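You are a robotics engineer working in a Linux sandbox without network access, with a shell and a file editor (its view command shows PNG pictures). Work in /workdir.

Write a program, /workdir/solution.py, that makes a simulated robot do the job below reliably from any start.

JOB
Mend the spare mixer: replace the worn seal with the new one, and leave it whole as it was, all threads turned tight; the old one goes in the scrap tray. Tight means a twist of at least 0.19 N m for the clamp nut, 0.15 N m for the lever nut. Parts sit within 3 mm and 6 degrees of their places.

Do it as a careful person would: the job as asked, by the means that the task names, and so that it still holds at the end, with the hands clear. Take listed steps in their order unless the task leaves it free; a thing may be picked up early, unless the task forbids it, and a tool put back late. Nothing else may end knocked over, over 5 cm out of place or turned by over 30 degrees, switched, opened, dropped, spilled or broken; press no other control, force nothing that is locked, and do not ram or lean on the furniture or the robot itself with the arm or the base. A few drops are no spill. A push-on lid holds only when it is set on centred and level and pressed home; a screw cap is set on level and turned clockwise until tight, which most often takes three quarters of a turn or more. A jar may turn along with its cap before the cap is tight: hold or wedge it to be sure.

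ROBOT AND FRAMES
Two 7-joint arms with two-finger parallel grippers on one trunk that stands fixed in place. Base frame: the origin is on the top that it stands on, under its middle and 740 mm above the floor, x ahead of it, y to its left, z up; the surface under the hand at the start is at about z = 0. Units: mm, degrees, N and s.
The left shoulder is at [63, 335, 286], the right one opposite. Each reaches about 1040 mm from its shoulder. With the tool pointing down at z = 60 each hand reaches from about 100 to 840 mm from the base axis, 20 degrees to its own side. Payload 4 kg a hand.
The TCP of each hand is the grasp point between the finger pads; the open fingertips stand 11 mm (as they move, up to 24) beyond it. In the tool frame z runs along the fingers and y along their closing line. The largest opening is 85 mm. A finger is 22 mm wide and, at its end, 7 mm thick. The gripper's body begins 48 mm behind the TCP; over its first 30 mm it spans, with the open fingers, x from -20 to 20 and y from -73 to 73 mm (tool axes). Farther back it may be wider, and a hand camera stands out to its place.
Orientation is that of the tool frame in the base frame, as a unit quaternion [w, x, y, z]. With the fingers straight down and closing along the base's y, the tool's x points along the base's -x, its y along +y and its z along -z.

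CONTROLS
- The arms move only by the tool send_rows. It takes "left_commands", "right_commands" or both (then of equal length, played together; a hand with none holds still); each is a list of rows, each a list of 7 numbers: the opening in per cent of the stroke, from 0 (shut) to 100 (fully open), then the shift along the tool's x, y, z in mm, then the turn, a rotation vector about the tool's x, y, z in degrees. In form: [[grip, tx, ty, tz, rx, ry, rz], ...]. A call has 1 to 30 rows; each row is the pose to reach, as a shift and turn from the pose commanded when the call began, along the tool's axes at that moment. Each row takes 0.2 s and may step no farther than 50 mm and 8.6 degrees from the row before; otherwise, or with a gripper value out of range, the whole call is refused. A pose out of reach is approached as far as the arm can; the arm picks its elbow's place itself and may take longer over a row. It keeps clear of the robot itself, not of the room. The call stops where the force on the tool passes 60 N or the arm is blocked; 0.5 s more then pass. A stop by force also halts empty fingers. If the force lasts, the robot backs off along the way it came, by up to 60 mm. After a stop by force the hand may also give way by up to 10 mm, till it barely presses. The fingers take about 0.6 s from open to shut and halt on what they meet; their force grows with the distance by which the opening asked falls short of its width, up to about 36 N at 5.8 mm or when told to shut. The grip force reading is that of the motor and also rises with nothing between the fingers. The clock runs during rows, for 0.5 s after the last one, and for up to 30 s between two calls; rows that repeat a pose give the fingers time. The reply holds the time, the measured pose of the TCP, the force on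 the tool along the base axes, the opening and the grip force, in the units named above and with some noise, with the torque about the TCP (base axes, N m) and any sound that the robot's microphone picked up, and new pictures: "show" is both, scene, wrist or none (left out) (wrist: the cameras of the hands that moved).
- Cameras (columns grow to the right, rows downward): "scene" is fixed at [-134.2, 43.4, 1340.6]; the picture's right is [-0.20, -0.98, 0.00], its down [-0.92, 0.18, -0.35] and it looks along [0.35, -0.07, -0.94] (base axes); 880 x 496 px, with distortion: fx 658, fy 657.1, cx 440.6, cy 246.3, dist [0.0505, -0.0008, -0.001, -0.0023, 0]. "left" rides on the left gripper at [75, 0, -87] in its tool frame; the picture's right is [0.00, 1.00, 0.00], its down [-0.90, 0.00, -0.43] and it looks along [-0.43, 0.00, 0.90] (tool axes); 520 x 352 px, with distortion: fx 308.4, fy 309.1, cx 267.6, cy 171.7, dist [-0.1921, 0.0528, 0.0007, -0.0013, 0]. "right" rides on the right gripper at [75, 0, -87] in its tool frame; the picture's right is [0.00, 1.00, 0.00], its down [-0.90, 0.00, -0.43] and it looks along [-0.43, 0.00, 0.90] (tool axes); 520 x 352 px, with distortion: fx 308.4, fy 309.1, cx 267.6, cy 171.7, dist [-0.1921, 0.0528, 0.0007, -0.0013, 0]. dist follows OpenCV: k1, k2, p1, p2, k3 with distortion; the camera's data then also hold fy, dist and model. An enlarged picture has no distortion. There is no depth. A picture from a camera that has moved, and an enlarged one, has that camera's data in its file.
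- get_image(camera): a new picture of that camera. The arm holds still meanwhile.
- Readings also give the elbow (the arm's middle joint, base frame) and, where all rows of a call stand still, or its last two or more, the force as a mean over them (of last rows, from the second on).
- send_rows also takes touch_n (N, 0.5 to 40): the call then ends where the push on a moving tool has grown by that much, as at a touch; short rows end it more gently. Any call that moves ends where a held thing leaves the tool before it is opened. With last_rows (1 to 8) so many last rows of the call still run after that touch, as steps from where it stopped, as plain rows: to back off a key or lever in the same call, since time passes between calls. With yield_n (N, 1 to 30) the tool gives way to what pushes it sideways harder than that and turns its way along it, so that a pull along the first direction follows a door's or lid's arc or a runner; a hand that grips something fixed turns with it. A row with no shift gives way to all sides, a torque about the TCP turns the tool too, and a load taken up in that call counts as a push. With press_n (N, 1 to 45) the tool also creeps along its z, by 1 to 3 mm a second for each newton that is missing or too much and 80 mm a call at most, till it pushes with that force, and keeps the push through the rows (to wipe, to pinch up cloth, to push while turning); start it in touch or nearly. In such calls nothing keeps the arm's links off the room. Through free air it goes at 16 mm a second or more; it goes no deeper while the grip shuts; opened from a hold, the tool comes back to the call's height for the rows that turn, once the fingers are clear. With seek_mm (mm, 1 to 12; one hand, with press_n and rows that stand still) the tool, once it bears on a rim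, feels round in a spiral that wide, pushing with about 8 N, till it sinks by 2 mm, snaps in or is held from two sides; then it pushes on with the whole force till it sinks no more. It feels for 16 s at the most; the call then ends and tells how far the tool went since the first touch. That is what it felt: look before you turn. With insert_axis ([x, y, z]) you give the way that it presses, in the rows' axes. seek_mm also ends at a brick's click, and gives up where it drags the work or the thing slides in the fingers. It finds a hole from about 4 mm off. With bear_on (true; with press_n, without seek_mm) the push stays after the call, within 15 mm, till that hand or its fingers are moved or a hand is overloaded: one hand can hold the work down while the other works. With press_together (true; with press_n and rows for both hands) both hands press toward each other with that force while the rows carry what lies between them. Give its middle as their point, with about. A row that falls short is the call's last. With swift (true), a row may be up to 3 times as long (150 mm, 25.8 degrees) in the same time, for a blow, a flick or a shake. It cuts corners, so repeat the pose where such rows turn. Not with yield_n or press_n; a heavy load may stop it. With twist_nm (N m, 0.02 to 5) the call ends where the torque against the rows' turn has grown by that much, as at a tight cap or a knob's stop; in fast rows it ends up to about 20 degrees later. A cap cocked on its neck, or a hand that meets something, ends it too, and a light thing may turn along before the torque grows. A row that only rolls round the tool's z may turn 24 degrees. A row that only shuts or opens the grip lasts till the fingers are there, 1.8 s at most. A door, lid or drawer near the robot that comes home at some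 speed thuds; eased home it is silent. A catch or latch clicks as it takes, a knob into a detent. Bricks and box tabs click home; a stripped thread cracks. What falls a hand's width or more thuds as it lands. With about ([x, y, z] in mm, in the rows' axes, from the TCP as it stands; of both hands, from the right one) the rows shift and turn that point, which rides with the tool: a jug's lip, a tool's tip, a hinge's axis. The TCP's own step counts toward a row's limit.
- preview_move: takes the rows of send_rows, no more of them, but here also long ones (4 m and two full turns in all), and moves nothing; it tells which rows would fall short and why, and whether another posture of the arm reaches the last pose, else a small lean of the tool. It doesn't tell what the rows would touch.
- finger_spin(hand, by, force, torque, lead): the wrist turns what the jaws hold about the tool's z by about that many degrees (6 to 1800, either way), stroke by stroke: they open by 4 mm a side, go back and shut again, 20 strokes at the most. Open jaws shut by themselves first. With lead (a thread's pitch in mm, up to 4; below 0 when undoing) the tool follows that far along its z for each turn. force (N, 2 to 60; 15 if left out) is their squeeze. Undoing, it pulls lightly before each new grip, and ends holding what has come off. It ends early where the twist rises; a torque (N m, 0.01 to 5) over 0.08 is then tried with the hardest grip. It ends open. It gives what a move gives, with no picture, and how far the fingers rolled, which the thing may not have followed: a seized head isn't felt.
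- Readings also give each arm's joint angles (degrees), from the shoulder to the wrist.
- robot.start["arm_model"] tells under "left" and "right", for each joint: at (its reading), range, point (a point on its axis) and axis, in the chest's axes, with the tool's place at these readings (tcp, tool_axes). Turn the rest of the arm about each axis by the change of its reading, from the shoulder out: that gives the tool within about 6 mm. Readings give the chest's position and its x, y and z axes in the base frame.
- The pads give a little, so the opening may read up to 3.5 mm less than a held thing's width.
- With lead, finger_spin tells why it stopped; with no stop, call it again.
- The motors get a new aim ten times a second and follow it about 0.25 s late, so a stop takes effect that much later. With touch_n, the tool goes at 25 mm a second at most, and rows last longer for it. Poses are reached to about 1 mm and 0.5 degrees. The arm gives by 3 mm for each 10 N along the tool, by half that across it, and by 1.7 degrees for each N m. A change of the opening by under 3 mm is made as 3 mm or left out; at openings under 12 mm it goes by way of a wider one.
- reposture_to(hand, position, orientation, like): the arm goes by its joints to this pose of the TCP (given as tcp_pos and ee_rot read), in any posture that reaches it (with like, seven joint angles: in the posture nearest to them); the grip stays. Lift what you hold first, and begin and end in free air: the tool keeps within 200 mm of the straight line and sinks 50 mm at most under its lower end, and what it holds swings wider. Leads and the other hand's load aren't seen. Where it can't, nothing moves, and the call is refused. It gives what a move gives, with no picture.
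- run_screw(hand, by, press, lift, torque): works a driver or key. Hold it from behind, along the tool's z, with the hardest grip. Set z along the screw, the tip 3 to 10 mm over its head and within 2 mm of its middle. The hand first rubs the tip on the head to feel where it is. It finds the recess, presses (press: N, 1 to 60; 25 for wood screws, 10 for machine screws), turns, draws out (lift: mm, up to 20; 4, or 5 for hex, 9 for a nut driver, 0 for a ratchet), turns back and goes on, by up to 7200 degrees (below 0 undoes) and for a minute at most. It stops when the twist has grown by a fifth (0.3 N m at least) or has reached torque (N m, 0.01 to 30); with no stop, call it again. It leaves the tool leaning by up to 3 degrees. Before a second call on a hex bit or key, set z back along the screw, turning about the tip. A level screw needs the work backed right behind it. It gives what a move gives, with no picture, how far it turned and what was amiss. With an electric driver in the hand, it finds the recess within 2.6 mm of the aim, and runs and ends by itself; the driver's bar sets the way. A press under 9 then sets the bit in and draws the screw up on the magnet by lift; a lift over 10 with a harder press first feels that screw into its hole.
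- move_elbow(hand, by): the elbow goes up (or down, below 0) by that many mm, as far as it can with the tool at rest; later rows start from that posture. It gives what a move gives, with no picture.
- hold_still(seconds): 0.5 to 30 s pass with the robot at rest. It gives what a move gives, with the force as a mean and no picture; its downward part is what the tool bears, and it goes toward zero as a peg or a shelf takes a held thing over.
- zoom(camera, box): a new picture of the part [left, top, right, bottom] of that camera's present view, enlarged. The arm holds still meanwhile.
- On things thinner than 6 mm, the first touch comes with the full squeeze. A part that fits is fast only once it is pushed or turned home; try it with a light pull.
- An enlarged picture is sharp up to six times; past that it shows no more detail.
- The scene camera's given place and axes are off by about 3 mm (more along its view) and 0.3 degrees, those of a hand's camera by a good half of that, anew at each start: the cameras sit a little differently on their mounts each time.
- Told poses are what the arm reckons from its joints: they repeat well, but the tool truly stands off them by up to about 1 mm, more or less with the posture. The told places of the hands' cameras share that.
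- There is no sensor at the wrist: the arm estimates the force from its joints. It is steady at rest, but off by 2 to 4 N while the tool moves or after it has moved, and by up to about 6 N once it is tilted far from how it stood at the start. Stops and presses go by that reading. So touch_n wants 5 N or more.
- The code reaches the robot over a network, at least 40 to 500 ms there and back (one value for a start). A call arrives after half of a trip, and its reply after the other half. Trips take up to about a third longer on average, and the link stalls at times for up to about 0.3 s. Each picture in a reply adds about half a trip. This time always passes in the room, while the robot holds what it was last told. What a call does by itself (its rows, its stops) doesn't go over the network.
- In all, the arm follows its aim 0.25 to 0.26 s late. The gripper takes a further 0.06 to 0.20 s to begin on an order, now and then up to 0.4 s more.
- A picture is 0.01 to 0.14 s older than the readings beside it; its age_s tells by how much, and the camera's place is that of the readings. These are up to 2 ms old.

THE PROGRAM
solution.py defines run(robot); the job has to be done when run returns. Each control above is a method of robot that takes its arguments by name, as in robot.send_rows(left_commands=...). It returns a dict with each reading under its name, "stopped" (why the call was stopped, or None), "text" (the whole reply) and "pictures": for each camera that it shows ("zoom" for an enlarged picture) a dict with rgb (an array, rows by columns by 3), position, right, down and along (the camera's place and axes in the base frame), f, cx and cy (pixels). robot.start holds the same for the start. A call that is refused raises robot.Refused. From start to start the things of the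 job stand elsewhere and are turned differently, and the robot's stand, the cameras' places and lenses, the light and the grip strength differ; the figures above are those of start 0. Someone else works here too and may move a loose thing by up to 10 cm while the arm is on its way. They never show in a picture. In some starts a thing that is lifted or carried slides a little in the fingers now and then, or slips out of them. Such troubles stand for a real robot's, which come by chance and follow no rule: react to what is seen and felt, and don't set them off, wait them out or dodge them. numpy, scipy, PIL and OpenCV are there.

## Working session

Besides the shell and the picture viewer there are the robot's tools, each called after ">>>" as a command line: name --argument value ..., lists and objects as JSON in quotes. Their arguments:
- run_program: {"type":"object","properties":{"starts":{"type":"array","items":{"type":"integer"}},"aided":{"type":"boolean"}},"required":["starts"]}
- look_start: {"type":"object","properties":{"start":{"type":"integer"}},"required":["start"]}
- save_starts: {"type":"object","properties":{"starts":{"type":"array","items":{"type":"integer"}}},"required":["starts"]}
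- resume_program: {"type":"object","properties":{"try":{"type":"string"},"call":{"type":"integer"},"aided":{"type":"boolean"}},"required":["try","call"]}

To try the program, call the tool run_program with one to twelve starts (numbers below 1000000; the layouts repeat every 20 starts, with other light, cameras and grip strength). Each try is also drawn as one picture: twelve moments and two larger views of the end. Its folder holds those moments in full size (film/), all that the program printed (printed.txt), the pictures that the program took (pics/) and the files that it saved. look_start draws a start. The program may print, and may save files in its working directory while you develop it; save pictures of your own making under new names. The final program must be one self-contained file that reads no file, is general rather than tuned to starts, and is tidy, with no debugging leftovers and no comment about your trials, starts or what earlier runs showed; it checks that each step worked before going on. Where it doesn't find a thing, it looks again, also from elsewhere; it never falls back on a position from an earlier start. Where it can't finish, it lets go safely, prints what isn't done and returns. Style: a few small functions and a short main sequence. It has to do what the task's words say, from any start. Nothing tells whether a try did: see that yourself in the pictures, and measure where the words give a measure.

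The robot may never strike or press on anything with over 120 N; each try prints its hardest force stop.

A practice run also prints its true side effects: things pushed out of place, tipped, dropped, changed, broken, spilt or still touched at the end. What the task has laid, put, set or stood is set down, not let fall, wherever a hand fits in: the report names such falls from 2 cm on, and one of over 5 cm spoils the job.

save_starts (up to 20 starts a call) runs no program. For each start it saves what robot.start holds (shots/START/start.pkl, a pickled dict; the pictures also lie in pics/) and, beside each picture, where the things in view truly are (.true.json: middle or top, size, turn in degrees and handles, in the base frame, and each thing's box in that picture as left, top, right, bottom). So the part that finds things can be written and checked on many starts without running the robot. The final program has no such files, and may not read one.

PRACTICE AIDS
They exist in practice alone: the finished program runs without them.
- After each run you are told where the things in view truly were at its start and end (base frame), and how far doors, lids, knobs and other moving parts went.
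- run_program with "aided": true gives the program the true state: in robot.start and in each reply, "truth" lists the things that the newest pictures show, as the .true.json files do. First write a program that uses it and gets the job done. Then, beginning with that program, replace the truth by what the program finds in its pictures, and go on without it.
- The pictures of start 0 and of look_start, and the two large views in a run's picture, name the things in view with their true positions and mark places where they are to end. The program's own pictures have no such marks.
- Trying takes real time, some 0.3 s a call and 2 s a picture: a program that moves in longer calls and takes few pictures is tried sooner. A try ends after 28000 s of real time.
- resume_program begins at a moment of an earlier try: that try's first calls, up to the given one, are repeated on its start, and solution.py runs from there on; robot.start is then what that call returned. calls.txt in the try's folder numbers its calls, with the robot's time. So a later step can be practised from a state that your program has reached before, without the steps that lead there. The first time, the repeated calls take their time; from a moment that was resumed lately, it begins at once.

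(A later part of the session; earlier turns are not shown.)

```bash
cd /workdir; sed -n 440,880p core.py
```

```text
        w, x, y, z = self.reading("ee_rot")
        return np.array(self.reading("tcp_pos"), float), Rotation.from_quat([x, y, z, w]).as_matrix() @ FLIP

    def believe(self, place, axes, near):
        """Takes this as the commanded pose. The heading counts on past a full turn, from `near`."""
        self.heading = near + wrap(bearing(axes[:, 0]) - near)
        lean = Rotation.from_matrix(turn(-self.heading * UP) @ axes).as_rotvec(degrees=True)
        self.path = [(self.width, place, self.heading, lean)]

    def halt(self):
        """Drops what is planned, and keeps the lean that the hand has."""
        self.path = self.path[:1]
        self.level = self.path[0][3]

    def let_go(self):
        self.offset, self.holding = np.zeros(3), False

    def hold(self, offset):
        """From now on places are those of a point of the held part, given in the hand's axes."""
        self.offset, self.holding = np.array(offset, float), True

    def lean(self, about_x=0, about_y=0):
        """Sets the lean that the hand takes on over the next stretch."""
        self.level = np.array([about_x, about_y, 0.0])
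        return self

    @property
    def place(self):
        place, axes = self.measured()
        return place + axes @ self.offset

    def easy(self, place):
        """The heading that leaves the wrist in the middle of its range."""
        return bearing(place[:2] - self.shoulder[:2])

    def nearest(self, xy, z):
        """The place next to a given one that the arm reaches at this height."""
        out, limit = xy[:2] - self.shoulder[:2], np.sqrt(720 ** 2 - (z + 310 - self.shoulder[2]) ** 2)
        return self.shoulder[:2] + out * min(1, limit / np.linalg.norm(out))

    def detour(self, xy):
        """The place halfway to another, moved out where that keeps the elbow from swinging over the shoulder."""
        ends = np.array([self.place[:2], xy[:2]]) - self.shoulder[:2]
        reach = min(360, *np.linalg.norm(ends, axis=1))
        return self.shoulder[:2] + ends.mean(0) * max(1, reach / np.linalg.norm(ends.mean(0)))

    def can_swing(self, places, heading, limit):
        """Whether the wrist stays in fair reach and short of a limit ahead while the hand swings at these places."""
        wrists = np.array([places + 330 * turn(lean * unit(heading + 90)) @ UP for lean in (0, *LEANS)])
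        return ((abs(np.linalg.norm(wrists - self.shoulder, axis=2) - 510) < 175) & (wrists[..., 0] < limit)).all(0)

    def to(self, xy=None, z=None, heading=None, width=None, pace=35, roll=23):
        _, place, heading0, lean0 = self.path[-1]
        start = place + turn(heading0 * UP) @ turn(lean0) @ self.offset
        goal = np.array([*(start if xy is None else xy)[:2], start[2] if z is None else z])
        swing = 0 if heading is None else heading - heading0
        self.width = self.width if width is None else min(width, OPEN)
        if self.level.any() or np.linalg.norm(goal - start) > 0.015 * abs(swing):
            roll = min(roll, 7.4)  # only a pure roll may be fast
        count = int(np.ceil(max(1, np.linalg.norm(goal - start) / pace, abs(swing) / roll,
                                np.linalg.norm(self.level - lean0) / 4)))
        for share in np.arange(1, count + 1) / count:
            way, lean = heading0 + share * swing, lean0 + share * (self.level - lean0)
            place = start + share * (goal - start) - turn(way * UP) @ turn(lean) @ self.offset
            self.path.append((self.width, place, way, lean))
        return self

    def send(self, rows, **how):
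        """Sends rows and tells why they stopped."""
        self.reply = self.robot.send_rows(**{f"{self.side}_commands": rows}, show="none", **how)
        self.snapped |= "snap" in self.reply["text"].partition("heard:")[2].partition("\n")[0]
        if self.holding and "held thing" in (self.reply["stopped"] or ""):
            self.believe(*self.measured(), self.easy(self.place))
            self.let_go()
            raise Trouble("it slipped out of the fingers")
        return self.reply["stopped"]

    def run(self, **limits):
        """Drives the planned way. Tells whether a touch or a twist ended it early."""
        ahead, self.path = self.path[1:], self.path[:1]
        while ahead:
            _, origin, heading0, lean0 = self.path[0]
            tool = turn(heading0 * UP) @ turn(lean0) @ FLIP
            rolling = np.abs(np.diff([heading0] + [step[2] for step in ahead[:30]])).max() > 7.5
            rows = []
            while ahead and len(rows) < 30 and (rolling or abs(ahead[0][2] - heading0) < 175):
                width, place, heading, lean = ahead.pop(0)
                spin = Rotation.from_matrix(tool.T @ turn(heading * UP) @ turn(lean) @ FLIP).as_rotvec(degrees=True)
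                spin = (heading0 - heading) * UP if rolling else spin
                rows.append([float(v) for v in (100 * width / OPEN, *((place - origin) @ tool), *spin)])
            stopped = self.send(rows, **limits)
            if stopped or np.linalg.norm(self.measured()[0] - place) > 15:
                self.believe(*self.measured(), self.easy(place))
                if not (stopped and limits):
                    raise Trouble(f"the {self.side} arm did not get there: {stopped or 'it fell short'}")
                return True
            axes = tool @ turn(spin) @ FLIP
            far = np.linalg.norm(place - origin) > 10 or abs(heading - heading0) > 30
            if far and not limits and (self.width or self.holding):  # in free air, mend the drift of the summed steps
                seen, seen_axes = self.measured()
                place, axes = (place + seen) / 2, Rotation.from_matrix([axes, seen_axes]).mean().as_matrix()
            self.believe(place, axes, heading)
        return False

    def lower(self, xy, z, force=7):
        """Feels its way down to a height, or to what bears it before that. Gives the height that it has reached."""
        for _ in range(6):
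            before = self.place[2]
            if not self.to(xy, z, pace=5).run(touch_n=force) or before - self.place[2] < 1.5:
                break
        return self.place[2]

    def seek(self, reach):
        """Feels round for the hole under the held part and pushes the part in."""
        self.send([[0] * 7] * 8, press_n=10, seek_mm=reach)
        self.believe(*self.measured(), self.heading)

    def rise(self, z):
        """Goes straight up to a height, and only then rights the empty hand."""
        if self.place[2] < z - 3:
            self.to(z=z, pace=20)
        return self if self.holding else self.unlean()

    def unlean(self):
        if self.level.any():
            self.lean().to().run()
        return self

    @property
    def tangled(self):
        """Whether the elbow has swung over the shoulder or the wrist is bent the other way."""
        joints = self.reading("joint angles")
        return joints[1] < 0 or joints[5] < 10

    def straighten(self, place):
        """Goes by the joints to a place in free air, elbow up and wrist in the middle of its range."""
        if self.place[2] < 297:
            self.to(self.nearest(self.place, 300), 300, pace=20).run()
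        heading = self.easy(np.array(place))
        x, y, z, w = Rotation.from_matrix(turn(heading * UP) @ FLIP).as_quat()
        try:
            self.reply = self.robot.reposture_to(
                hand=self.side, position=[float(v) for v in place], orientation=[float(v) for v in (w, x, y, z)],
                like=[float(-self.sign * heading), 30, 0, 90, 0, 60, 0])
            self.believe(*self.measured(), heading)
            if self.reply["stopped"]:
                raise Trouble(f"the {self.side} arm did not get there: {self.reply['stopped']}")
        except self.robot.Refused:
            self.to(self.detour(place), place[2]).to(place, heading=heading).run()
        if not self.holding:
            self.lean()

    def look(self, point=None, half=45):
        """A picture from the hand's camera: all of it, or enlarged to `half` mm about a point."""
        place, axes = self.measured()
        if point is None:
            return View(self.robot.get_image(camera=self.side)["pictures"][self.side], axes @ self.mount)
        told = self.picture
        sight = self.start[0] + self.start[1] @ axes.T @ (point - place) - told["position"]
        x, y, depth = (sight @ told[name] for name in ("right", "down", "along"))
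        rows, columns = told["rgb"].shape[:2]
        size = np.clip(half * told["f"] / depth, 30, rows / 2) * np.array([columns / rows, 1])
        middle = np.clip(np.array([x, y]) * told["f"] / depth + [told["cx"], told["cy"]], size, [columns, rows] - size)
        box = [int(v) for v in (*(middle - size), *(middle + size))]
        return View(self.robot.zoom(camera=self.side, box=box)["pictures"]["zoom"], axes @ self.mount)


def hand_round(part):
    """Discs (x, y, radius, bottom) for the open hand round a part."""
    jaw = part.width / 2 + 8
    discs = [(0, side * y, radius, part.grip + z) for side in (1, -1)
             for y, radius, z in ((jaw + 3, 11, -fingertips(part.width)), (jaw + 18, 18, 15), (55, 22, 48))]
    return discs + [(0, 0, 45, part.grip + 48), (75, 0, 32, part.grip + 62)]


def footprint(part):
    """Discs (distance along its yaw, radius) for an upright part."""
    return [(0, part.width / 2 + 3)] + [(d, 12) for d in (30, 45, 60, 80) if part is LEVER]


def gaps(discs, places, heading, obstacles):
    """The gap between the obstacles (x, y, radius, top) and a hand made of discs, at each of the places."""
    least = np.full(len(places), np.inf)
    for x, y, radius, bottom in discs:
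        centres = places + x * unit(heading) + y * unit(heading + 90)
        gap = cdist(centres[:, :2], obstacles[:, :2]) - obstacles[:, 2] - radius
        gap[obstacles[:, 3] + 5 < centres[:, 2:] + bottom] = np.inf
        least = np.minimum(least, gap.min(1))
    return least


def worth(gap):
    """How good a gap is: more is better up to a point, and none at all is much worse."""
    return np.minimum(gap, 22) + 4 * np.minimum(gap - 3, 0)


# ---------------------------------------------------------------- the job

RESTS = {"left": (400, 450, 380), "right": (300, -620, 380)}
# Places and headings from which the left hand's camera takes in the table, and more for what it misses there.
LOOKOUTS = [(330, -130, 360, -60), (400, -50, 340, 60), (430, 100, 330, -45), (430, 300, 330, -45), None]
SPARE_LOOKOUTS = [(370, -210, 330, -60), (250, -30, 330, -60), (260, -220, 340, -70)]
# Discs (x, y, radius, bottom) for the room that the hand takes as it swings to stand a part up.
SWEEP = [(0, 0, 60, 0), (-30, 0, 72, 26), (-105, 0, 50, 45), (-165, 0, 55, 85), (-240, 0, 65, 125),
         (25, 0, 72, 45), (110, 0, 40, 14), (170, 0, 55, 190)]


class Job:
    def __init__(self, robot):
        self.robot = robot
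        self.left, self.right = Arm(robot, "left"), Arm(robot, "right")
        self.arm = self.left
        self.axes = {}     # the mixer's axis, as each arm reckons it
        self.spout = 0     # the direction of the spout and the lever
        self.stack = [BOSS, WORN_SEAL, *UPPER[::-1]]  # what is on the mixer
        self.loose = {}    # the poses of the things on the table
        self.stand = None  # the new seal's pose on its stand
        self.fallen = []   # the parts that have fallen at some time
        self.unseen = []   # the names of the parts that once did not show under the hand
        self.views = {}    # the views from the lookouts at the start
        self.bare = []     # the places where the table was bare at the start
        self.clutter = []  # discs (x, y, radius, top) for all else that is on the table
        self.held_yaw = 0  # the held part's yaw against the hand's heading
        self.sag = 0       # how far the held part can slide down and still hang in the fingers

    @property
    def axis(self):
        return self.axes[self.arm.side]

    @property
    def top(self):
        return max([part.seat + part.height for part in self.stack]
                   + [pose[2] + part.height for part, pose in self.loose.items()])

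    @property
    def base(self):
        """The uppermost part on the mixer that sits without play."""
        return [part for part in self.stack if part not in (RING, LEVER)][-1]

    def seat(self, part):
        return np.array([*self.axis, part.seat, self.spout, 0, 0])

    # -------- getting about

    def travel(self, xy, heading=None, over=0):
        """Goes over to a place, high enough to pass the mixer and all that lies on the table."""
        arm = self.arm
        z, width = (self.top + 10 + self.sag, 0) if arm.holding else (self.top + 35 + over, OPEN)
        xy = arm.nearest(np.minimum(xy[:2], [self.axis[0] + 220, np.inf]), z)  # short of the wall behind the mixer
        if arm.tangled:
            arm.straighten((*xy, 330) if 400 < apart(xy, arm.shoulder) < 600 else (*self.axis, 330))
        heading = arm.easy(xy) if heading is None else heading
        arm.rise(z)
        halfway = heading if abs(heading - arm.heading) > 60 else (heading + arm.heading) / 2
        if halfway == heading:
            arm.to(heading=heading)
        arm.to(arm.detour(xy), max(z, arm.place[2]), halfway, width).to(xy, z, heading).run()

    def use(self, arm):
        """Sends the other arm to its rest and brings this one in."""
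        if arm is not self.arm:
            self.arm.straighten(RESTS[self.arm.side])
            arm.straighten((*self.axis, 330))
            self.axes.setdefault(arm.side, self.axis)
            self.arm = arm
        if not arm.mount.any():
            self.calibrate(self.base)

    def arm_for(self, place):
        return min(self.left, self.right, key=lambda arm: max(225, abs(apart(place, arm.shoulder) - 475)))

    def obstacles(self, *without):
        """Discs (x, y, radius, top) for all that a hand has to stay clear of."""
        tray = self.loose[TRAY]
        discs = [(0, 0, 150, 1000), (*self.axis, 30, self.top), (*self.axis, 75, 45), (*self.stand[:2], 40, 12)]
        discs += [(*(self.axis + d * unit(self.spout)[:2]), 12, 180 if LEVER in self.stack and d < 90 else 80)
                  for d in range(40, 121, 20)]
        discs += [(x, y, 5, z) for x, y, z in tray[:3] + TRAY.outline[0] @ axes_of(tray).T]
        return np.array(discs + self.footprints(TRAY, *without) + self.clutter)

    def footprints(self, *without):
        """Discs for the loose parts."""
        return [(*(pose[:2] + d * unit(pose[3])[:2]), radius, pose[2] + part.height + 10)
                for part, pose in self.loose.items() if part not in without for d, radius in footprint(part)]

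    # -------- finding things

    def overlook(self, lookout):
        """The left hand's view from a lookout; without one, the scene camera's while that hand is at its rest."""
        x, y, z, heading = lookout or (*RESTS["left"], 0)
        self.left.straighten((x, y, z))
        self.left.to((x, y), z, heading, OPEN).run()
        return self.left.look() if lookout else View(self.robot.get_image(camera="scene")["pictures"]["scene"], 0)

    def survey(self):
        """Finds the mixer, the new seal, the tray and the bare table."""
        self.right.straighten(RESTS["right"])
        sought, found = {MIXER_TOP: MIXER_TOP.seat, NEW_SEAL: STAND_TOP, TRAY: 0}, {}
        for lookout in LOOKOUTS + SPARE_LOOKOUTS:
            if sought or lookout in LOOKOUTS:
                self.views[lookout] = view = self.overlook(lookout)
            for part in list(sought) if lookout else ():
                found[part] = self.spot(view, part, [350, 0, sought[part], 180, 0, 0], 350)
                if found[part] is not None:
                    del sought[part]
        if sought:
            raise Lost(f"the {next(iter(sought)).name} was not found")
        self.axes["left"] = found.pop(MIXER_TOP)[:2]
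        self.calibrate(LEVER_NUT)
        self.spout = self.inspect(LEVER, 180)[3]
        self.loose, self.stand = found, found[NEW_SEAL]
        self.bare, borders = bare_table([view for lookout, view in self.views.items() if lookout])
        known = self.obstacles()
        borders = borders[(cdist(borders, known[:, :2]) > known[:, 2] + 35).all(1)]
        self.clutter += [(x, y, -10, 280 if x > self.axis[0] + 120 else 150) for x, y in borders]

    def spot(self, view, part, guess, reach):
        """Seeks a part in a wide view and checks it in an enlarged one."""
        for score, pose in view.find(part, guess, [reach, reach, 0, 4 * reach, 0, 0], tries=8)[:3]:
            if score > 0.3 and part is not TRAY:
                score, pose = self.close_up(part, pose).find(part, pose, [5, 5, 0, 20, 0, 0])[0]
            if score > 0.45:
                return pose

    def close_up(self, part, pose):
        span = abs(part.outline[0, :, :2]).max() if part.fallen else 0
        return self.arm.look(pose[:3] + 0.7 * part.height * UP, max(32, 0.7 * part.height, 1.1 * part.width, span))

    def calibrate(self, part):
        """Looks at a part on the mixer from three sides, which gives the mixer's axis and the camera's true place."""
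        arm, guess, sides, seen = self.arm, self.axis, [], []
        self.travel(guess)
        for swing in (-110, 0, 110):
            arm.to(guess, self.top + 43).to(heading=arm.easy(guess) + swing).run()
            middle = np.array([*guess, part.seat + 0.7 * part.height])
            view = arm.look(middle, max(0.7 * part.width + 12, part.height / 2))
            score, pose = view.find(part, [*guess, part.seat, self.spout, 0, 0], [10, 10, 6, 30, 0, 0])[0]
            if score < (0.2 if self.stack[-1] is LEVER else 0.4):  # the lever hides much of the cover
                raise Trouble(f"the {part.name} is not where it seemed to be")
            sides.append(np.c_[np.eye(3, 2), -arm.measured()[1]])
            seen.append(pose[:3] - part.seat * UP)
        fit = np.linalg.lstsq(np.vstack(sides), np.hstack(seen), rcond=None)[0]
        self.axes[arm.side], arm.mount = fit[:2], arm.mount + fit[2:]

    def inspect(self, part, yaws=30):
        """The pose of a part on the mixer. Looks from other sides too, where it doesn't show."""
        arm, seat = self.arm, self.seat(part)
        for swing in (0, 50, -50):
            arm.rise(self.top + 40).to(seat, self.top + 40).to(heading=arm.easy(seat) + swing, width=OPEN).run()
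            score, pose = self.close_up(part, seat).find(part, seat, [3, 3, 8, yaws, 0, 0])[0]
            if score > 0.35:
                return pose
        if part is self.stack[-1]:
            self.stack.pop()
        raise Trouble(f"the {part.name} is not seen on the mixer")

    def locate(self, part):
        """Finds a thing on the table anew, from over its last known place or else from around that."""
        last = self.loose[part]
        for shift in [np.zeros(3)] + [70 * unit(a) for a in (0, 120, 240)]:
            heading = self.arm.easy(last)
            self.travel(last[:3] + 30 * unit(heading) + shift, heading)
            view = self.arm.look()
            for reach in (10, 130 if last[2] < 30 else 20):
                pose = self.spot(view, part, last, reach)
                if pose is not None:
                    pose[3] = last[3] + wrap(pose[3] - last[3], part.period or 360)
                    last[:] = pose
                    return last
        if part is not TRAY:
            del self.loose[part]
        raise Trouble(f"the {part.name} was not found again")

    def measure_hold(self, part):
        """Sees how the part sits in the fingers, and has the arm steer by its foot. Tells whether it was seen."""
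        arm = self.arm
        guess = [0, 0, arm.offset[2], self.held_yaw, 0, 0]
        view = arm.look(arm.place + 0.6 * part.height * UP, max(0.7 * part.width + 4, 0.55 * part.height))
        view = view.within(*arm.measured())
        soft = part.outline is SEAL
        shapes = [squashed(part, self.held_yaw, share) for share in (1, 0.97, 0.95, 0.93)] if soft else [part]
        for slide in (12, 26):
            reach = [0.7 * slide, 2.4, min(slide, part.height - 5), 10, 4.9 if soft else 0.4, slide + 3]
            fits = [(*view.find(shape, guess, reach)[0], shape) for shape in shapes]
            score, pose, shape = max(fits, key=lambda fit: fit[0])
            if score > 0.45:
                break
        if score < 0.35:
            return False
        if abs(pose[2] - guess[2]) < 2.5 and abs(pose[5]) < 2.5:  # it has not slid, so its height is known
            pose = view.find(shape, [*pose[:2], guess[2], *pose[3:5], 0], [3, 1, 0, 2, 1, 0])[0][1]
        arm.lean(*-pose[4:]).hold(pose[:3])
        self.held_yaw = view.find(STEM, pose, [2, 2, 0, 15, 0, 0])[0][1][3] if part is CARTRIDGE else pose[3]
        return True

    # -------- handling

    def close_on(self, part, foot, yaw):
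        arm = self.arm
        arm.to(width=0).run()
        if abs(arm.reading("opening") - part.width + 1) > max(3.5, 0.11 * part.width):
            raise Trouble(f"the fingers did not get the {part.name}")
        place, axes = arm.measured()
        self.held_yaw, self.sag = wrap(yaw - arm.heading), min(part.height - part.tips, 30)
        arm.hold((0, 0, (foot - place[2]) / axes[2, 2]))

    def release(self):
        arm = self.arm
        arm.let_go()
        if not arm.width:
            arm.to(width=arm.reading("opening") + 14).run()

    def reach_down(self, part, pose, heading, leeway=0):
        """Lowers the open fingers round a part, along its axis."""
        arm, axis = self.arm, axes_of(pose)[:, 2]
        above, grip = pose[:3] + (part.height + 30) * axis, pose[:3] + part.grip * axis
        arm.to(above, heading=heading, width=part.width + 14).run()
        arm.lean(*np.degrees(np.arcsin([-axis @ unit(heading + 90), axis @ unit(heading)])))
        arm.to(above, above[2]).run()
        self.sink(part, grip, grip[2], leeway)

    def sink(self, part, xy, height, leeway=0):
        """Feels its way down to a height with the open hand. Notes it where the fingers meet something."""
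        arm = self.arm
        short = arm.lower(xy, height) - height
        if short > 3:
            finger = (part.width / 2 + 10) * unit(arm.heading + 90)
            self.clutter += [(x, y, 12, z) for x, y, z in (arm.place + finger, arm.place - finger)]
            if short > leeway:
                self.loose.pop(part, None)
                raise Trouble(f"the fingers do not get down round the {part.name}")

    def take_off(self, part):
        """Takes a part off the mixer."""
        arm = self.arm
        self.travel(self.axis)
        yaw = self.inspect(part)[3]
        heading = arm.easy(self.axis) - stroke(part) / 2
        if part.flats:
            heading += wrap(yaw + 180 - heading, part.flats)
        self.reach_down(part, self.seat(part), heading)
```

```bash
cd /workdir; sed -n 880,1300p core.py
```

```text
        self.reach_down(part, self.seat(part), heading)
        if part.pitch:
            self.unscrew(part)
        self.stack.pop()
        self.close_on(part, arm.place[2] - part.grip if part.pitch else part.seat, yaw + arm.heading - heading)
        arm.to(z=arm.place[2] + 20, pace=4).run()

    def unscrew(self, part):
        """Undoes a nut stroke by stroke, till a light pull lifts it."""
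        arm, start, z = self.arm, self.arm.heading, part.seat + part.grip
        free = part in self.fallen
        for count in range(1, 20):
            if free and self.lifts():  # a nut that only rests on its thread may jam when it is turned
                return
            z = min(z + part.pitch * stroke(part) / 360, part.rest + part.grip)
            free |= arm.to(width=0).to(self.axis, z, start + stroke(part)).run(twist_nm=0.9)
            free |= count * stroke(part) > 360 * part.turns + 60
            if free and self.lifts():
                return
            arm.to(self.axis, z, width=part.width + 14).to(heading=start).run()
        raise Trouble(f"the {part.name} does not come off")

    def lifts(self):
        """Grips what is between the fingers and tells whether it follows a light pull."""
        arm = self.arm
        if arm.width:
            arm.to(width=0).run()
        return not arm.to(z=arm.place[2] + 8, pace=4).run(touch_n=11)

    def best_way(self, part, pose, *without):
        """The heading from which to grip a loose part, and the room that the hand then has."""
        easy, axis, obstacles = self.arm.easy(pose), axes_of(pose)[:, 2], self.obstacles(part, *without)
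        ways = easy + wrap(pose[3] + 180 + np.arange(0, 360, part.flats or 15) - easy)
        room = np.array([gaps(hand_round(part), pose[None, :3], way, obstacles)[0] for way in ways])
        slant = np.array([abs(axis @ unit(way + 90)) for way in ways])  # of the line between the fingers
        best = np.argmax(worth(room) - abs(ways - easy) / 15 - 80 * slant)
        return ways[best], room[best]

    def make_room(self, part):
        """Parks elsewhere the loose part that keeps the fingers from another, if there is one."""
        pose = self.loose[part]
        for other, place in list(self.loose.items()):
            if (other in UPPER and other is not part and self.best_way(other, place)[1] > -3
                    and self.best_way(part, pose)[1] < min(-3, self.best_way(part, pose, other)[1] - 3)):
                self.move(other, self.park)
                self.loose[part] = pose

    def pick(self, part):
        """Picks a loose part up, from the side that leaves the fingers most room."""
        self.make_room(part)
        self.use(self.arm_for(self.loose[part]))
        arm, pose = self.arm, self.locate(part)
        heading, room = self.best_way(part, pose)
        self.travel(pose, heading)
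        hover = pose[2] + max(part.height + 40, part.grip + 30)
        arm.to(pose, hover if room > 5 else max(hover, TALLEST + 35), width=part.width + 14).run()
        if room <= 5:
            self.sink(part, pose, hover)
        rise = 0 if pose[2] in (0, TRAY_FLOOR, STAND_TOP) else 5
        score, seen = self.close_up(part, pose).find(part, pose, [8, 8, rise, 10, 0, 0])[0]
        if score > 0.35:
            pose = seen
        elif part.name not in self.unseen:  # the second time it is taken to be hidden by a neighbour
            self.unseen.append(part.name)
            raise Trouble(f"the {part.name} is no longer there")
        spare = (part.height / 2 if part.rolls else part.height) - part.tips
        self.reach_down(part, pose, heading, leeway=0.6 * min(spare, 20))
        self.close_on(part, *pose[2:4])
        del self.loose[part]
        arm.to(z=pose[2] + 30, pace=10).unlean()

    def set_down(self, part, place, heading):
        """Carries the held part to a place on the table or in the tray and sets it down by touch."""
        arm = self.arm
        self.travel(place, heading)
        arm.to(place, TALLEST + 10).run()
        seen = part.fallen or self.measure_hold(part)
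        if part.slant:
            arm.lean(0, -part.slant * unit(self.held_yaw)[0])
        arm.to(place, TALLEST + 8, heading).run()
        if arm.lower(place, place[2] - 8) > place[2] + 10 and seen:
            self.clutter.append((*place[:2], part.width / 2, arm.place[2]))
            raise Trouble(f"something is in the way of the {part.name}")
        pose = np.array([*arm.place[:2], place[2], arm.heading + self.held_yaw, 0, 0])
        self.release()
        if not seen:
            raise Trouble(f"the {part.name} was not seen in the fingers")
        self.loose[part] = pose

    def park(self, part):
        """Sets the held part on bare table, in easy reach and with room to work on it."""
        arm, obstacles, choices = self.arm, self.obstacles(), []
        ahead, aside = (self.bare[:, :2] - self.axis).T
        outside = (cdist(self.bare, [self.loose[TRAY][:3]])[:, 0] > 70) & (self.bare[:, 0] > 150)
        places = self.bare[outside & (aside > 60) & (ahead < np.where(aside > 300, 220, 100))]
        reach, left_reach = cdist([arm.shoulder[:2], self.left.shoulder[:2]], places[:, :2])
        swings = part.pivot and arm is self.left
        room = [(0, 65)] if part.fallen else footprint(part)
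        discs = SWEEP if swings else hand_round(part) + [(-d, 0, radius, 0) for d, radius in room]
        for heading in range(-160, 161, 10):
            twist = heading - bearing((places - arm.shoulder).T)
            able = arm.can_swing(places, heading, self.axis[0] + 250) if swings else abs(reach - 475) < 145
            able &= abs(twist) < 100
            if swings:  # a swing aslant of the arm, with its long half away from the elbow, keeps the wrist bent
                twist = 2.5 * (twist - 60)
            gap = gaps(discs, places[able], heading, obstacles)
            merit = worth(gap) - abs(twist[able]) / 10 - cdist(places[able, :2], [self.axis])[:, 0] / 25
            merit += np.minimum(left_reach[able], 360) / 4
            choices += [(value, place, heading) for value, place in zip(merit[gap > -30], places[able][gap > -30])]
        if not choices:
            raise Trouble(f"there is no room for the {part.name}")
        self.set_down(part, *max(choices, key=lambda choice: choice[0])[1:])

    def scrap(self, part):
        """Lays the held part in the tray and makes sure that it lies there."""
        tray = self.locate(TRAY)
        easy = self.arm.easy(tray)
        self.set_down(part, np.array([*tray[:2], TRAY_FLOOR]), easy + wrap(tray[3] + 90 - easy, 180))
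        if apart(self.locate(TRAY), self.locate(part)) > 22:
            raise Trouble(f"the {part.name} is not in the tray")

    def put_on(self, part):
        """Sets the held part onto the mixer, by sight and then by touch, and makes it fast."""
        arm, base, easy = self.arm, self.base, self.arm.easy(self.axis)
        heading = easy + stroke(part) / 2
        if not part.pitch:  # the way round that it was, or else, where that looks the same, half a turn on
            twist = wrap(self.spout - self.held_yaw - easy)
            heading += twist if abs(twist) < 125 or part is LEVER else wrap(twist, 180)
        self.travel(self.axis - (part.width / 2 + 25) * unit(heading)[:2], heading)
        if not self.measure_hold(part):
            raise Trouble(f"the {part.name} is not seen in the fingers")
        arm.to(z=self.top + 15).run()
        score, aim = self.close_up(base, self.seat(base)).find(base, self.seat(base), [5, 5, 0, 30, 0, 0])[0]
        aim = aim if score > 0.35 else self.axis
        arm.to(aim, self.top + 12, heading, pace=10).run()
        if not self.slide_on(part, aim):
            if part is CARTRIDGE and part in self.fallen:  # its stem tells its turn only to a quarter
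                self.held_yaw += 90
            raise Trouble(f"the {part.name} does not go on")
        self.stack.append(part)
        self.screw_on(part) if part.pitch else self.release()
        if part is COVER:
            self.press_home(part)
        if self.inspect(part)[2] > part.seat + 3.5 and part.pitch:
            raise Trouble(f"the {part.name} stands too high")

    def slide_on(self, part, aim):
        """Lowers the held part onto the mixer, feeling round where it catches. Tells whether it is on."""
        arm = self.arm
        arm.snapped = False
        for reach, twist in ((5, 5), (7, -10), (7, 5)):
            caught = arm.lower(aim, part.rest - 8, 8)
            if self.is_down(part, aim):
                return True
            arm.seek(reach)
            if self.is_down(part, aim):
                return True
            arm.to(z=max(caught, arm.place[2]) + 4).run()
            arm.believe(*arm.measured(), arm.heading)
            arm.to(aim, heading=arm.heading + twist * (part is CARTRIDGE)).run()
        return False

    def is_down(self, part, aim):
        """Whether the held part has sunk into its place, not beside it."""
        arm, leeway = self.arm, 1.3 if part.pitch else 5.5 if part in (COVER, LEVER) else 2.5
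        if arm.place[2] > part.rest + min(leeway, 2) or apart(arm.place, aim) > 5:
            self.measure_hold(part)
        return arm.place[2] < part.rest + leeway and apart(arm.place, aim) < 7

    def press_home(self, part):
        """Presses a part into its snap with the fingertips."""
        arm, width = self.arm, 0.55 * part.width
        z = part.seat + part.height + fingertips(width)
        arm.rise(z + 10).to(self.axis).to(width=width).run()
        for force in (30, 42):
            if not arm.snapped:
                arm.to(self.axis, z + 6).run()
                arm.to(z=z - 25, pace=2).run(touch_n=force)
        if not arm.snapped:
            raise Trouble(f"the {part.name} does not snap home")

    def screw_on(self, part):
        """Runs a nut down stroke by stroke and turns it tight."""
        arm, start = self.arm, self.arm.heading
        z = part.rest
        for count in range(int(np.ceil((part.turns + 0.5) * 360 / stroke(part)))):
            if count:
                self.release()
                arm.unlean().to(self.axis, z + part.grip, start).run()
                self.close_on(part, z, 0)
            z = max(part.seat, z - part.pitch * stroke(part) / 360)
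            if arm.to(None, z - 0.5, start - stroke(part), roll=15).run(twist_nm=0.5):
                break
        arm.let_go()
        for _ in range(4):
            arm.reply = self.robot.finger_spin(hand=arm.side, by=180 * part.turns, force=60,
                                               lead=part.pitch, torque=part.tight)
            arm.width = arm.reading("opening")
            arm.believe(*arm.measured(), arm.heading)
            if "torque asked" in (arm.reply["stopped"] or ""):
                return
        raise Trouble(f"the {part.name} does not get tight")

    def centre_lever(self):
        """Brings the lever back over the spout between the fingers, where tightening its nut has dragged it aside."""
        arm, pose = self.arm, self.seat(LEVER) + [*(70 * unit(self.spout)), 0, 0, 0]
        for leeway in (1, 1.5, 2, 3):
            if abs(wrap(self.inspect(LEVER)[3] - self.spout)) < leeway:
                return
            self.reach_down(HANDLE, pose, arm.easy(pose) + wrap(self.spout - arm.easy(pose), 180))
            arm.to(width=HANDLE.width).run()
            arm.to(width=HANDLE.width + 14).run()
        raise Trouble("the lever does not stay over the spout")

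    # -------- after a fall

    def recover(self, part):
        """Finds a part that has gone astray and stands it upright, with room to grip it."""
        self.fallen.append(part)
        shape, pose = self.search(part, self.arm.place, on_mixer=apart(self.arm.place, self.axis) < 100)
        if pose is None:
            return self.stack.append(part)
        shape, pose = max(grips(shape, pose), key=lambda grip: min(3, self.best_way(*grip)[1]))
        for _ in range(6):
            if shape is part:
                return self.loose.update({part: pose})
            place = self.topple(shape, pose) if shape in LEVER_ON_SIDE else self.erect(part, shape, pose)
            shape, pose = self.search(part, place)
        raise Trouble(f"the {part.name} was not stood upright")

    def search(self, part, place, on_mixer=False):
        """The shape and pose of the first sure sighting of a part, or else of the best. In its seat, it has no pose."""
        best = self.sight_on_mixer(part) if on_mixer else (0, None, None)
        for place in filter(self.within_reach, self.hideouts(place)) if best[0] < 0.62 else ():
            with suppress(Trouble):
                best = max(best, self.sight_on_table(part, place), key=lambda sighting: sighting[0])
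            if best[0] > 0.62:
                break
        if best[0] < 0.48:
            raise Lost(f"the {part.name} is nowhere to be seen")
        return best[1:]

    def hideouts(self, place):
        """Where a part may be: near a given place, wherever the table has changed, or on another thing."""
        yield place * [1, 1, 0]
        known = self.footprints(TRAY) + [(*self.axis, 30, 185), (*self.stand[:2], 18, 25)]
        known += [(*(self.axis + d * unit(self.spout)[:2]), 12, 180) for d in (35, 50, 65, 80)]
        for lookout in LOOKOUTS:
            self.use(self.left)
            places = changes(self.views[lookout], self.overlook(lookout), known)
            for place in list(filter(self.within_reach, places))[:3]:
                yield place
                known.append((*place[:2], 20, 12))
        yield from (pose[:3] for pose in (self.stand, *self.loose.values()))

    def within_reach(self, place):
        ahead, aside = place[:2] - self.axis
        near, far = sorted(apart(place, arm.shoulder) for arm in (self.left, self.right))
        return (ahead < (340 if aside > 150 else 180) and aside < 650 and place[0] > 60
                and 150 < near < 720 and (near > 245 or far < 720))

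    def from_all_round(self, part, point, half):
        """Three views of a point, from high enough to pass the missing part wherever it is."""
        views = []
        for swing in (-110, 0, 110):
            self.travel(point, self.arm.easy(point) + swing, over=part.height)
            views.append(self.arm.look(point, half))
        return Stereo(views)

    def sight_on_table(self, part, place):
        """The best (score, shape, pose) for a part near a place, whichever way up: on the table, or else on a thing."""
        self.use(self.arm_for(place))
        reach, best = 65 if part is LEVER else 45, (0, None, None)
        view = self.from_all_round(part, place + 15 * UP, reach + 45)
        for z, rise, fallen in ((4, 2.9, FALLEN[part]), (18, 12, FALLEN[part]), (54, 24, [])):
            for shape in (part, *fallen) if best[0] < 0.62 else ():
                for score, pose in view.find(shape, [*place[:2], z, 0, 0, 0], [reach, reach, rise, 180, 3, 3]):
                    score -= 0.09 * bool(shape.slant)  # so thin a shape also fits along any straight edge
                    if score > best[0] and self.vacant(pose):
                        best = (score, shape, self.settled(pose))
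        level, shape, pose = best
        if level > 0.3 and not shape.slant:
            score, leaning = view.find(shape, pose, [12, 12, 12, 20, 40, 40], tries=8)[0]
            if score > level + 0.08 and self.vacant(leaning):
                return score, shape, self.settled(unrolled(shape, leaning) if shape.rolls else leaning)
        return best

    def vacant(self, pose):
        """Whether a place is not that of another part."""
        others = self.footprints(TRAY) + [(*self.axis, 30, np.inf)]
        return all(apart(pose, xy) > 15 or pose[2] > top - 11 for *xy, _, top in others)

    def settled(self, pose):
        """Sets a pose that hardly leans level, and onto the table or the tray's floor where it is near that."""
        if abs(pose[4:]).max() > 5:
            return pose
        floor = TRAY_FLOOR if apart(pose, self.loose[TRAY]) < 55 else 0
        return np.array([*pose[:2], floor if pose[2] < floor + 7 else pose[2], pose[3], 0, 0])

    def sight_on_mixer(self, part):
        """The best (score, shape, pose) for a part that has dropped onto the mixer, into its seat or askew."""
        low, high = part.seat - 1, self.stack[-1].seat + self.stack[-1].height + 10
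        view = self.from_all_round(part, np.array([*self.axis, (low + high + part.height) / 2]), 30 + 0.6 * part.height)
        fit, seated = view.find(part, [*self.axis, part.rest, self.spout, 0, 0], [2, 2, 2, 180, 3, 3])[0]
        score, askew = view.find(part, [*self.axis, (low + high) / 2, 0, 0, 0],
                                 [25, 25, (high - low) / 2, 180, 35, 35], tries=12)[0]
        if fit > score - 0.03 and (part is not LEVER or abs(wrap(seated[3] - self.spout)) < 20):
            askew = None
        return max(fit, score) - 0.08, part, askew  # the mixer's own rims fit a round part fairly well

    def erect(self, part, shape, pose):
        """Carries a fallen part into the open, where the left hand turns it towards upright. Gives its new place."""
        self.loose[shape] = pose
        self.pick(shape)
        self.park(shape)
        place = self.loose.pop(shape)[:3]
        if shape.pivot and self.arm is self.left:
            way = -1 if abs(self.held_yaw) > 90 else 1
            self.tip(shape, place, LEANS[::-way])
            if not shape.period:  # from its head it goes on at once, as its ends look alike when it lies
                place += way * (2 * shape.pivot[0] - shape.height) * unit(self.arm.heading)
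                self.tip(FALLEN[part][0], place, LEANS[::-way])
        return place

    def topple(self, shape, pose):
        """Pushes a part that lies on its side over onto its foot. Gives its new place."""
        self.use(self.arm_for(pose))
        arm, way, easy = self.arm, unit(pose[3]), self.arm.easy(pose)
        start, end = (pose[:3] + distance * way for distance in (18 + shape.height / 4, 2 - shape.height / 4))
        self.travel(start, easy + wrap(pose[3] + 90 - easy, 180))
        arm.to(start, max(TALLEST, shape.height) + 35, width=0).run()
        arm.lower(None, pose[2] + 0.75 * shape.height + fingertips(0))
        arm.to(end, pace=5).run(touch_n=10)
        return pose[:3] - 30 * way

    def tip(self, shape, place, leans):
        """Leans the open hand round a fallen part, grips it and swings it through a quarter turn."""
        arm, (before, after) = self.arm, shape.pivot
        arm.offset = (before - shape.grip) * UP
        arm.lean(0, leans[0]).to(place, before + 1, width=shape.width + 14).run()
        self.close_on(shape, before, 0)
        arm.to(z=65, pace=10).lean(0, leans[1]).to().to(z=after + 7, pace=10).run()
        arm.lower(place, after - 5, 12)
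        self.release()

    # -------- the steps

    def move(self, part, deliver):
        """Takes a part from wherever it is and delivers it. After a mishap it begins anew."""
        for attempt in range(8):
            try:
                if self.arm.holding:
                    self.park(part)
                if part not in self.stack and part not in self.loose:
                    self.recover(part)
                self.take_off(part) if part in self.stack else self.pick(part)
                return deliver(part)
            except (Trouble, self.robot.Refused) as trouble:
                print(f"{part.name}: {trouble}")
                self.back_off(part)
                if attempt % 2:  # its pose may be misjudged, so it is sought afresh
                    self.loose.pop(part, None)
        raise Trouble(f"the {part.name} could not be handled")

    def back_off(self, part):
        """Goes straight up, with the part if that is in the fingers and free."""
        arm = self.arm
        arm.halt()
        self.loose = {thing: pose for thing, pose in self.loose.items() if not thing.fallen}
        if part in self.stack or not arm.holding:
            self.release()
        with suppress(Trouble):
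            arm.to(z=arm.place[2] + 20, pace=4).rise(self.top + 60).run()

    def withdraw(self):
        """Sets down whatever is still in the fingers, and takes the hand clear."""
        arm = self.arm
        arm.halt()
        with suppress(Trouble, self.robot.Refused):
            if arm.holding:
                self.travel(self.loose[TRAY])
                arm.lower(None, -5)
        with suppress(Trouble, self.robot.Refused):
            self.release()
            arm.rise(320).run()


def run(robot):
    job = Job(robot)
    steps = [(part, job.park) for part in UPPER] + [(WORN_SEAL, job.scrap)]
    steps += [(part, job.put_on) for part in [NEW_SEAL, *UPPER[::-1]]]
    try:
        job.survey()
        while steps:
            job.move(*steps[0])
            del steps[0]
        job.centre_lever()
    except (Trouble, Lost, robot.Refused) as trouble:
        print(f"Given up: {trouble}.")
        print("Not done:", *(f"{deliver.__name__} {part.name}," for part, deliver in steps), "centre lever")
    job.withdraw()
```

```bash
cd /workdir; cat dev/x_knock.py; cat mk.sh; diff dev/core_047.py core.py; for s in 9 15; do grep -nE "SAY|KNOCKED|==|STOP" runs/048_start$s/log.txt | cut -c1-200 | head -30; done
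```

```text
_LIMIT = 700
def _run(robot):
    job = Job(robot); job.survey(); arm = job.arm
    rng = np.random.default_rng(int(job.views[LOOKOUTS[0]].rgb.sum()))
    pose = job.loose[NEW_SEAL].copy(); angle = arm.easy(pose) + rng.uniform(0, 360); way = unit(angle); far = rng.uniform(18, 34)
    job.travel(pose[:3] - 35 * way, arm.easy(pose) + wrap(angle + 90 - arm.easy(pose), 180))
    arm.to(None, 90, width=0).run(); arm.to(None, 20.5 + fingertips(0), pace=10).run()
    arm.to(pose[:3] + (far - 25) * way, pace=8).run(); arm.rise(150).to(width=OPEN).run(); arm.look()
    _log('KNOCKED', _true('new seal'), pose)
    job.move(NEW_SEAL, job.park); job.locate(NEW_SEAL); job.withdraw()
#!/bin/sh
# mk.sh [final | RUNDIR "STEP" [extra.py]]
cd /workdir
if [ "$1" = final ]; then cp core.py solution.py; else cat core.py dev/hook.py > solution.py; fi
if [ -n "$2" ]; then f=$(ls runs/$1/state/*" $2.pkl" | head -1); echo "resume from: $f"; echo "_RESUME = '$(base64 -w0 "$f")'" >> solution.py; fi
if [ -n "$3" ]; then cat $3 >> solution.py; fi
python3 -c "import ast;ast.parse(open('solution.py').read())"
1044,1045c1044,1045
<         arm = self.arm
<         if arm.place[2] > part.rest + 2 or apart(arm.place, aim) > 5:
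---
>         arm, leeway = self.arm, 1.3 if part.pitch else 5.5 if part in (COVER, LEVER) else 2.5
>         if arm.place[2] > part.rest + min(leeway, 2) or apart(arm.place, aim) > 5:
1047c1047
<         return arm.place[2] < part.rest + 2.5 + 3 * (part in (COVER, LEVER)) and apart(arm.place, aim) < 7
---
>         return arm.place[2] < part.rest + leeway and apart(arm.place, aim) < 7
1229c1229
<         for _ in range(8):
---
>         for attempt in range(8):
1239a1240,1241
>                 if attempt % 2:  # its pose may be misjudged, so it is sought afresh
>                     self.loose.pop(part, None)
1:== survey t=0 call=0
22:== calibrate lever nut t=43.0 call=18
42:KNOCKED [277.   52.    8.5 162.   33. ] [305.8  40.5  18.  162.7   0.    0. ]
43:== move new seal park t=70.4 call=33
44:== pick new seal t=70.4 call=33
60:SAY new seal: the new seal was not found again
61:== back_off new seal t=87.5 call=43
63:== recover new seal t=91.9 call=44
64:== sight_on_table new seal t=91.9 call=44
82:== sight_on_table new seal t=107.6 call=54
96:== pick new seal t=117.7 call=60
110:SAY new seal: the fingers do not get down round the new seal
111:== back_off new seal t=164.1 call=70
113:== recover new seal t=170.2 call=71
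114:== sight_on_table new seal t=170.2 call=71
130:== pick new seal t=191.2 call=79
142:SAY new seal: the fingers do not get down round the new seal
143:== back_off new seal t=237.2 call=89
145:== recover new seal t=243.3 call=90
146:== sight_on_table new seal t=243.3 call=90
162:== pick new seal t=264.9 call=98
175:SAY new seal: the fingers do not get down round the new seal
176:== back_off new seal t=314.9 call=108
178:== recover new seal t=320.8 call=109
179:== sight_on_table new seal t=320.8 call=109
195:== pick new seal t=342.2 call=117
206:SAY new seal: the fingers do not get down round the new seal
207:== back_off new seal t=386.2 call=127
209:== recover new seal t=392.2 call=128
210:== sight_on_table new seal t=392.2 call=128
1:== survey t=0 call=0
22:== calibrate lever nut t=43.7 call=18
42:KNOCKED [253.   73.    8.5 144.   33. ] [280.2  62.1  18.  143.8   0.    0. ]
43:== move new seal park t=76.6 call=33
44:== pick new seal t=76.6 call=33
64:SAY new seal: the new seal was not found again
65:== back_off new seal t=98.9 call=46
67:== recover new seal t=103.7 call=47
68:== sight_on_table new seal t=103.7 call=47
87:== sight_on_table new seal t=122.2 call=57
100:== pick new seal t=133.7 call=63
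113:SAY new seal: the left arm did not get there: it fell short
114:== back_off new seal t=179.4 call=72
116:== recover new seal t=184.0 call=73
117:== sight_on_table new seal t=184.0 call=73
130:== pick new seal t=195.0 call=79
143:SAY new seal: the left arm did not get there: it fell short
144:== back_off new seal t=239.7 call=89
146:== pick new seal t=245.9 call=90
159:SAY new seal: the left arm did not get there: it fell short
160:== back_off new seal t=274.8 call=102
162:== recover new seal t=279.2 call=103
163:== sight_on_table new seal t=279.2 call=103
176:== pick new seal t=290.1 call=109
188:SAY new seal: the left arm did not get there: it fell short
189:== back_off new seal t=333.4 call=119
191:== pick new seal t=337.9 call=120
201:SAY new seal: the left arm did not get there: it fell short
202:== back_off new seal t=352.8 call=129
204:== recover new seal t=357.3 call=130
```

```bash
cd /workdir; sed -n 96,112p runs/048_start9/log.txt | cut -c1-260; echo; sed -n 100,115p runs/048_start15/log.txt | cut -c1-260; ls runs/048_start9/pics | sed -n 1,80p | tr '\n' ' '; cat dev/pic.py
```

```text
== pick new seal t=117.7 call=60
[61] t=150.4 travel l  p=[297.6, 28.3, 217.1] F=[0.4, 0.4, 1.3] Mz=-0.01 w=84.8 gf=0.0 j=[61, 15, 12, 105, -3, 58, 5] 
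  FIND 62 spot new seal [0.56, 0.55, 0.55] [279.9  51.4  11.5 -15.  -10.4 -31.6] err=[ 2.9 -0.6  3. ] 3.0 tilt=33.0 2.7s
   >> 4.45 times; it has an f, cx and cy of its own
  FIND 63 spot new seal [0.86, 0.85, 0.85] [279.2  52.   11.5 -14.7 -10.4 -31.6] err=[2.2 0.  3. ] 3.3 tilt=33.0 0.7s
[64] t=154.0 travel l  p=[278.4, 52.4, 216.8] F=[2.7, -1.6, -0.1] Mz=-0.06 w=84.8 gf=0.1 j=[64, 12, 15, 111, -3, 56, -17] 
[65] t=155.2 pick l  p=[278.7, 52.6, 118.0] F=[1.2, -0.6, 1.5] Mz=0.06 w=48.8 gf=0.1 j=[61, 22, 13, 119, -7, 38, -13] 
[66] t=158.1 sink l {'touch_n': 7} p=[279.2, 52.0, 65.5] F=[0.7, -0.5, 1.3] Mz=0.01 w=48.8 gf=0.1 j=[60, 29, 11, 123, -12, 28, -9] 
   >> 2.21 times; it has an f, cx and cy of its own
  FIND 67 pick new seal [0.84, 0.2, 0.18] [278.5  52.7   9.  -14.  -10.4 -31.6] err=[1.5 0.7 0.5] 4.0 tilt=33.0 0.8s
[68] t=159.6 reach_down l  p=[259.5, 59.4, 65.6] F=[2.9, -1.2, -0.7] Mz=-0.13 w=48.8 gf=0.0 j=[62, 28, 11, 126, -12, 26, -10] 
[69] t=161.9 reach_down l  p=[259.7, 58.4, 47.3] F=[-0.3, -0.8, -1.7] Mz=0.04 w=48.8 gf=0.1 j=[88, 33, 24, 144, -23, -12, -15] 
   >> left hand out of reach, approached as far as the arm can: row 8 (row 8: joint 4 at its end (1 is at the shoulder); short by 4.0 mm and 5.0 degrees)
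[70] t=164.1 sink l {'touch_n': 7} p=[264.2, 57.8, 38.0] F=[1.3, -1.1, -0.6] Mz=0.16 w=48.8 gf=0.0 j=[32, 53, -57, 144, -73, -66, 34] 
SAY new seal: the fingers do not get down round the new seal
== back_off new seal t=164.1 call=70
[71] t=170.2 back_off l  p=[284.6, 48.9, 249.1] F=[0.8, -0.2, 1.1] Mz=-0.14 w=48.8 gf=0.1 j=[-1, 45, -91, 99, -140, -85, 116] 

== pick new seal t=133.7 call=63
[64] t=166.4 travel l  p=[272.8, 46.8, 217.0] F=[-0.2, -0.5, 0.5] Mz=0.04 w=85.2 gf=0.0 j=[79, 13, 32, 111, -8, 58, 10] 
  FIND 65 spot new seal [0.68, 0.68, 0.68] [255.6  70.8  12.5 -33.1 -18.9 -28. ] err=[ 2.6 -2.2  4. ] 2.9 tilt=33.0 3.9s
   >> 4.44 times; it has an f, cx and cy of its own
  FIND 66 spot new seal [0.89, 0.89, 0.88] [254.7  70.7  12.5 -31.3 -18.9 -28. ] err=[ 1.7 -2.3  4. ] 4.7 tilt=33.0 0.7s
[67] t=171.1 travel l  p=[253.6, 71.1, 216.4] F=[0.5, -0.8, 0.1] Mz=-0.01 w=85.2 gf=0.0 j=[85, 9, 37, 116, -6, 56, -28] 
[68] t=172.4 pick l  p=[254.9, 70.5, 118.4] F=[-0.3, -0.2, 0.3] Mz=0.02 w=49.1 gf=0.2 j=[79, 21, 34, 125, -19, 38, -15] 
[69] t=175.4 sink l {'touch_n': 7} p=[254.2, 71.5, 66.6] F=[-0.2, -0.6, 0.3] Mz=0.02 w=49.1 gf=0.0 j=[72, 28, 26, 128, -27, 28, -8] 
   >> 2.21 times; it has an f, cx and cy of its own
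  FIND 70 pick new seal [0.88, 0.88, 0.21] [253.8  71.2  10.  -31.4 -18.9 -28. ] err=[ 0.8 -1.8  1.5] 4.6 tilt=33.0 1.0s
[71] t=177.3 reach_down l  p=[236.8, 83.9, 66.6] F=[-0.9, -0.5, 0.8] Mz=0.02 w=49.1 gf=0.1 j=[74, 26, 26, 132, -27, 25, -8] 
[72] t=179.4 reach_down l  p=[237.2, 83.5, 56.0] F=[0.7, -1.0, 0.1] Mz=-0.08 w=49.1 gf=0.1 j=[55, 25, -6, 144, -69, -9, 25] 
   >> left hand out of reach, approached as far as the arm can: row 5 (row 5: joint 4 at its end (1 is at the shoulder); short by 3.0 mm and 4.0 degrees)
SAY new seal: the left arm did not get there: it fell short
== back_off new seal t=179.4 call=72
[73] t=184.0 back_off l  p=[236.8, 83.3, 242.0] F=[0.0, -0.6, 0.9] Mz=0.01 w=49.1 gf=0.1 j=[128, 12, 87, 117, -13, 62, -18] 
000_left.json 000_left.png 000_right.json 000_right.png 000_scene.json 000_scene.png 006_left.json 006_left.png 007_zoom.json 007_zoom.png 008_zoom.json 008_zoom.png 013_left.json 013_left.png 017_left.json 017_left.png 021_left.json 021_left.png 024_scene.json 024_scene.png 028_zoom.json 028_zoom.png 030_zoom.json 030_zoom.png 033_zoom.json 033_zoom.png 035_zoom.json 035_zoom.png 043_left.json 043_left.png 045_left.json 045_left.png 048_left.json 048_left.png 050_left.json 050_left.png 051_zoom.json 051_zoom.png 053_zoom.json 053_zoom.png 055_left.json 055_left.png 059_zoom.json 059_zoom.png 062_zoom.json 062_zoom.png 064_zoom.json 064_zoom.png 069_left.json 069_left.png 071_zoom.json 071_zoom.png 074_zoom.json 074_zoom.png 076_zoom.json 076_zoom.png 079_left.json 079_left.png 080_zoom.json 080_zoom.png 084_zoom.json 084_zoom.png 095_zoom.json 095_zoom.png 097_zoom.json 097_zoom.png 100_zoom.json 100_zoom.png 103_left.json 103_left.png 104_zoom.json 104_zoom.png 108_zoom.json 108_zoom.png 118_zoom.json 118_zoom.png 120_zoom.json 120_zoom.png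 122_zoom.json 122_zoom.png import sys, pickle, cv2, numpy as np
sys.path.insert(0,'/workdir')
from PIL import Image, ImageDraw
out=[]
for a in sys.argv[2:]:
    run,n=a.split(':'); r=pickle.load(open(f'/workdir/runs/{run}/rec/{int(n):03d}.pkl','rb'))
    im=Image.fromarray(r['pic']['rgb']).resize((520,352)); ImageDraw.Draw(im).text((3,3),a+' '+r['who'],fill='yellow'); out.append(np.array(im))
while len(out)%3: out.append(np.zeros_like(out[0]))
Image.fromarray(np.vstack([np.hstack(out[i:i+3]) for i in range(0,len(out),3)])).save(sys.argv[1])
```

```bash
cd /workdir; sed -n 60,72p runs/048_start9/calls.txt | cut -c1-400; echo; sed -n 66,74p runs/048_start15/calls.txt | cut -c1-400; for s in 13 14 16 2 5 6; do grep -E "SAY|KNOCKED" runs/048_start$s/log.txt | cut -c1-200; echo; done
```

```text
60 117.8 s zoom
61 150.4 s send_rows
62 150.6 s get_image
63 152.0 s zoom
64 154.0 s send_rows
65 155.2 s send_rows
66 158.1 s send_rows
67 158.2 s zoom
68 159.6 s send_rows
69 161.9 s send_rows
70 164.1 s send_rows
71 170.2 s send_rows
72 171.6 s send_rows

66 168.5 s zoom
67 171.1 s send_rows
68 172.4 s send_rows
69 175.4 s send_rows
70 175.7 s zoom
71 177.3 s send_rows
72 179.4 s send_rows
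73 184.0 s send_rows
74 188.4 s send_rows
KNOCKED [226.   85.   11.5 160.   32. ] [231.9 106.6  18.  160.3   0.    0. ]
SAY new seal: the new seal was not found again

KNOCKED [297.   28.   15.5 141.   29. ] [302.2  48.2  18.  142.9   0.    0. ]
SAY new seal: the new seal was not found again

KNOCKED [216.   78.   13.5 217.   20. ] [242.7  72.3  18.  214.4   0.    0. ]
SAY new seal: the new seal was not found again
SAY new seal: the fingers do not get down round the new seal

KNOCKED [235.  156.   15.5 183.   33. ] [216.1 151.3  18.  242.4   0.    0. ]
SAY new seal: the new seal was not found again

KNOCKED [333.   62.   13.5 216.   20. ] [331.3  39.1  18.  216.7   0.    0. ]
SAY new seal: the new seal is no longer there
SAY new seal: the fingers did not get the new seal

KNOCKED [296.  103.   14.5 162.   29. ] [305.7  85.7  18.  173.3   0.    0. ]
SAY new seal: the new seal was not found again
```

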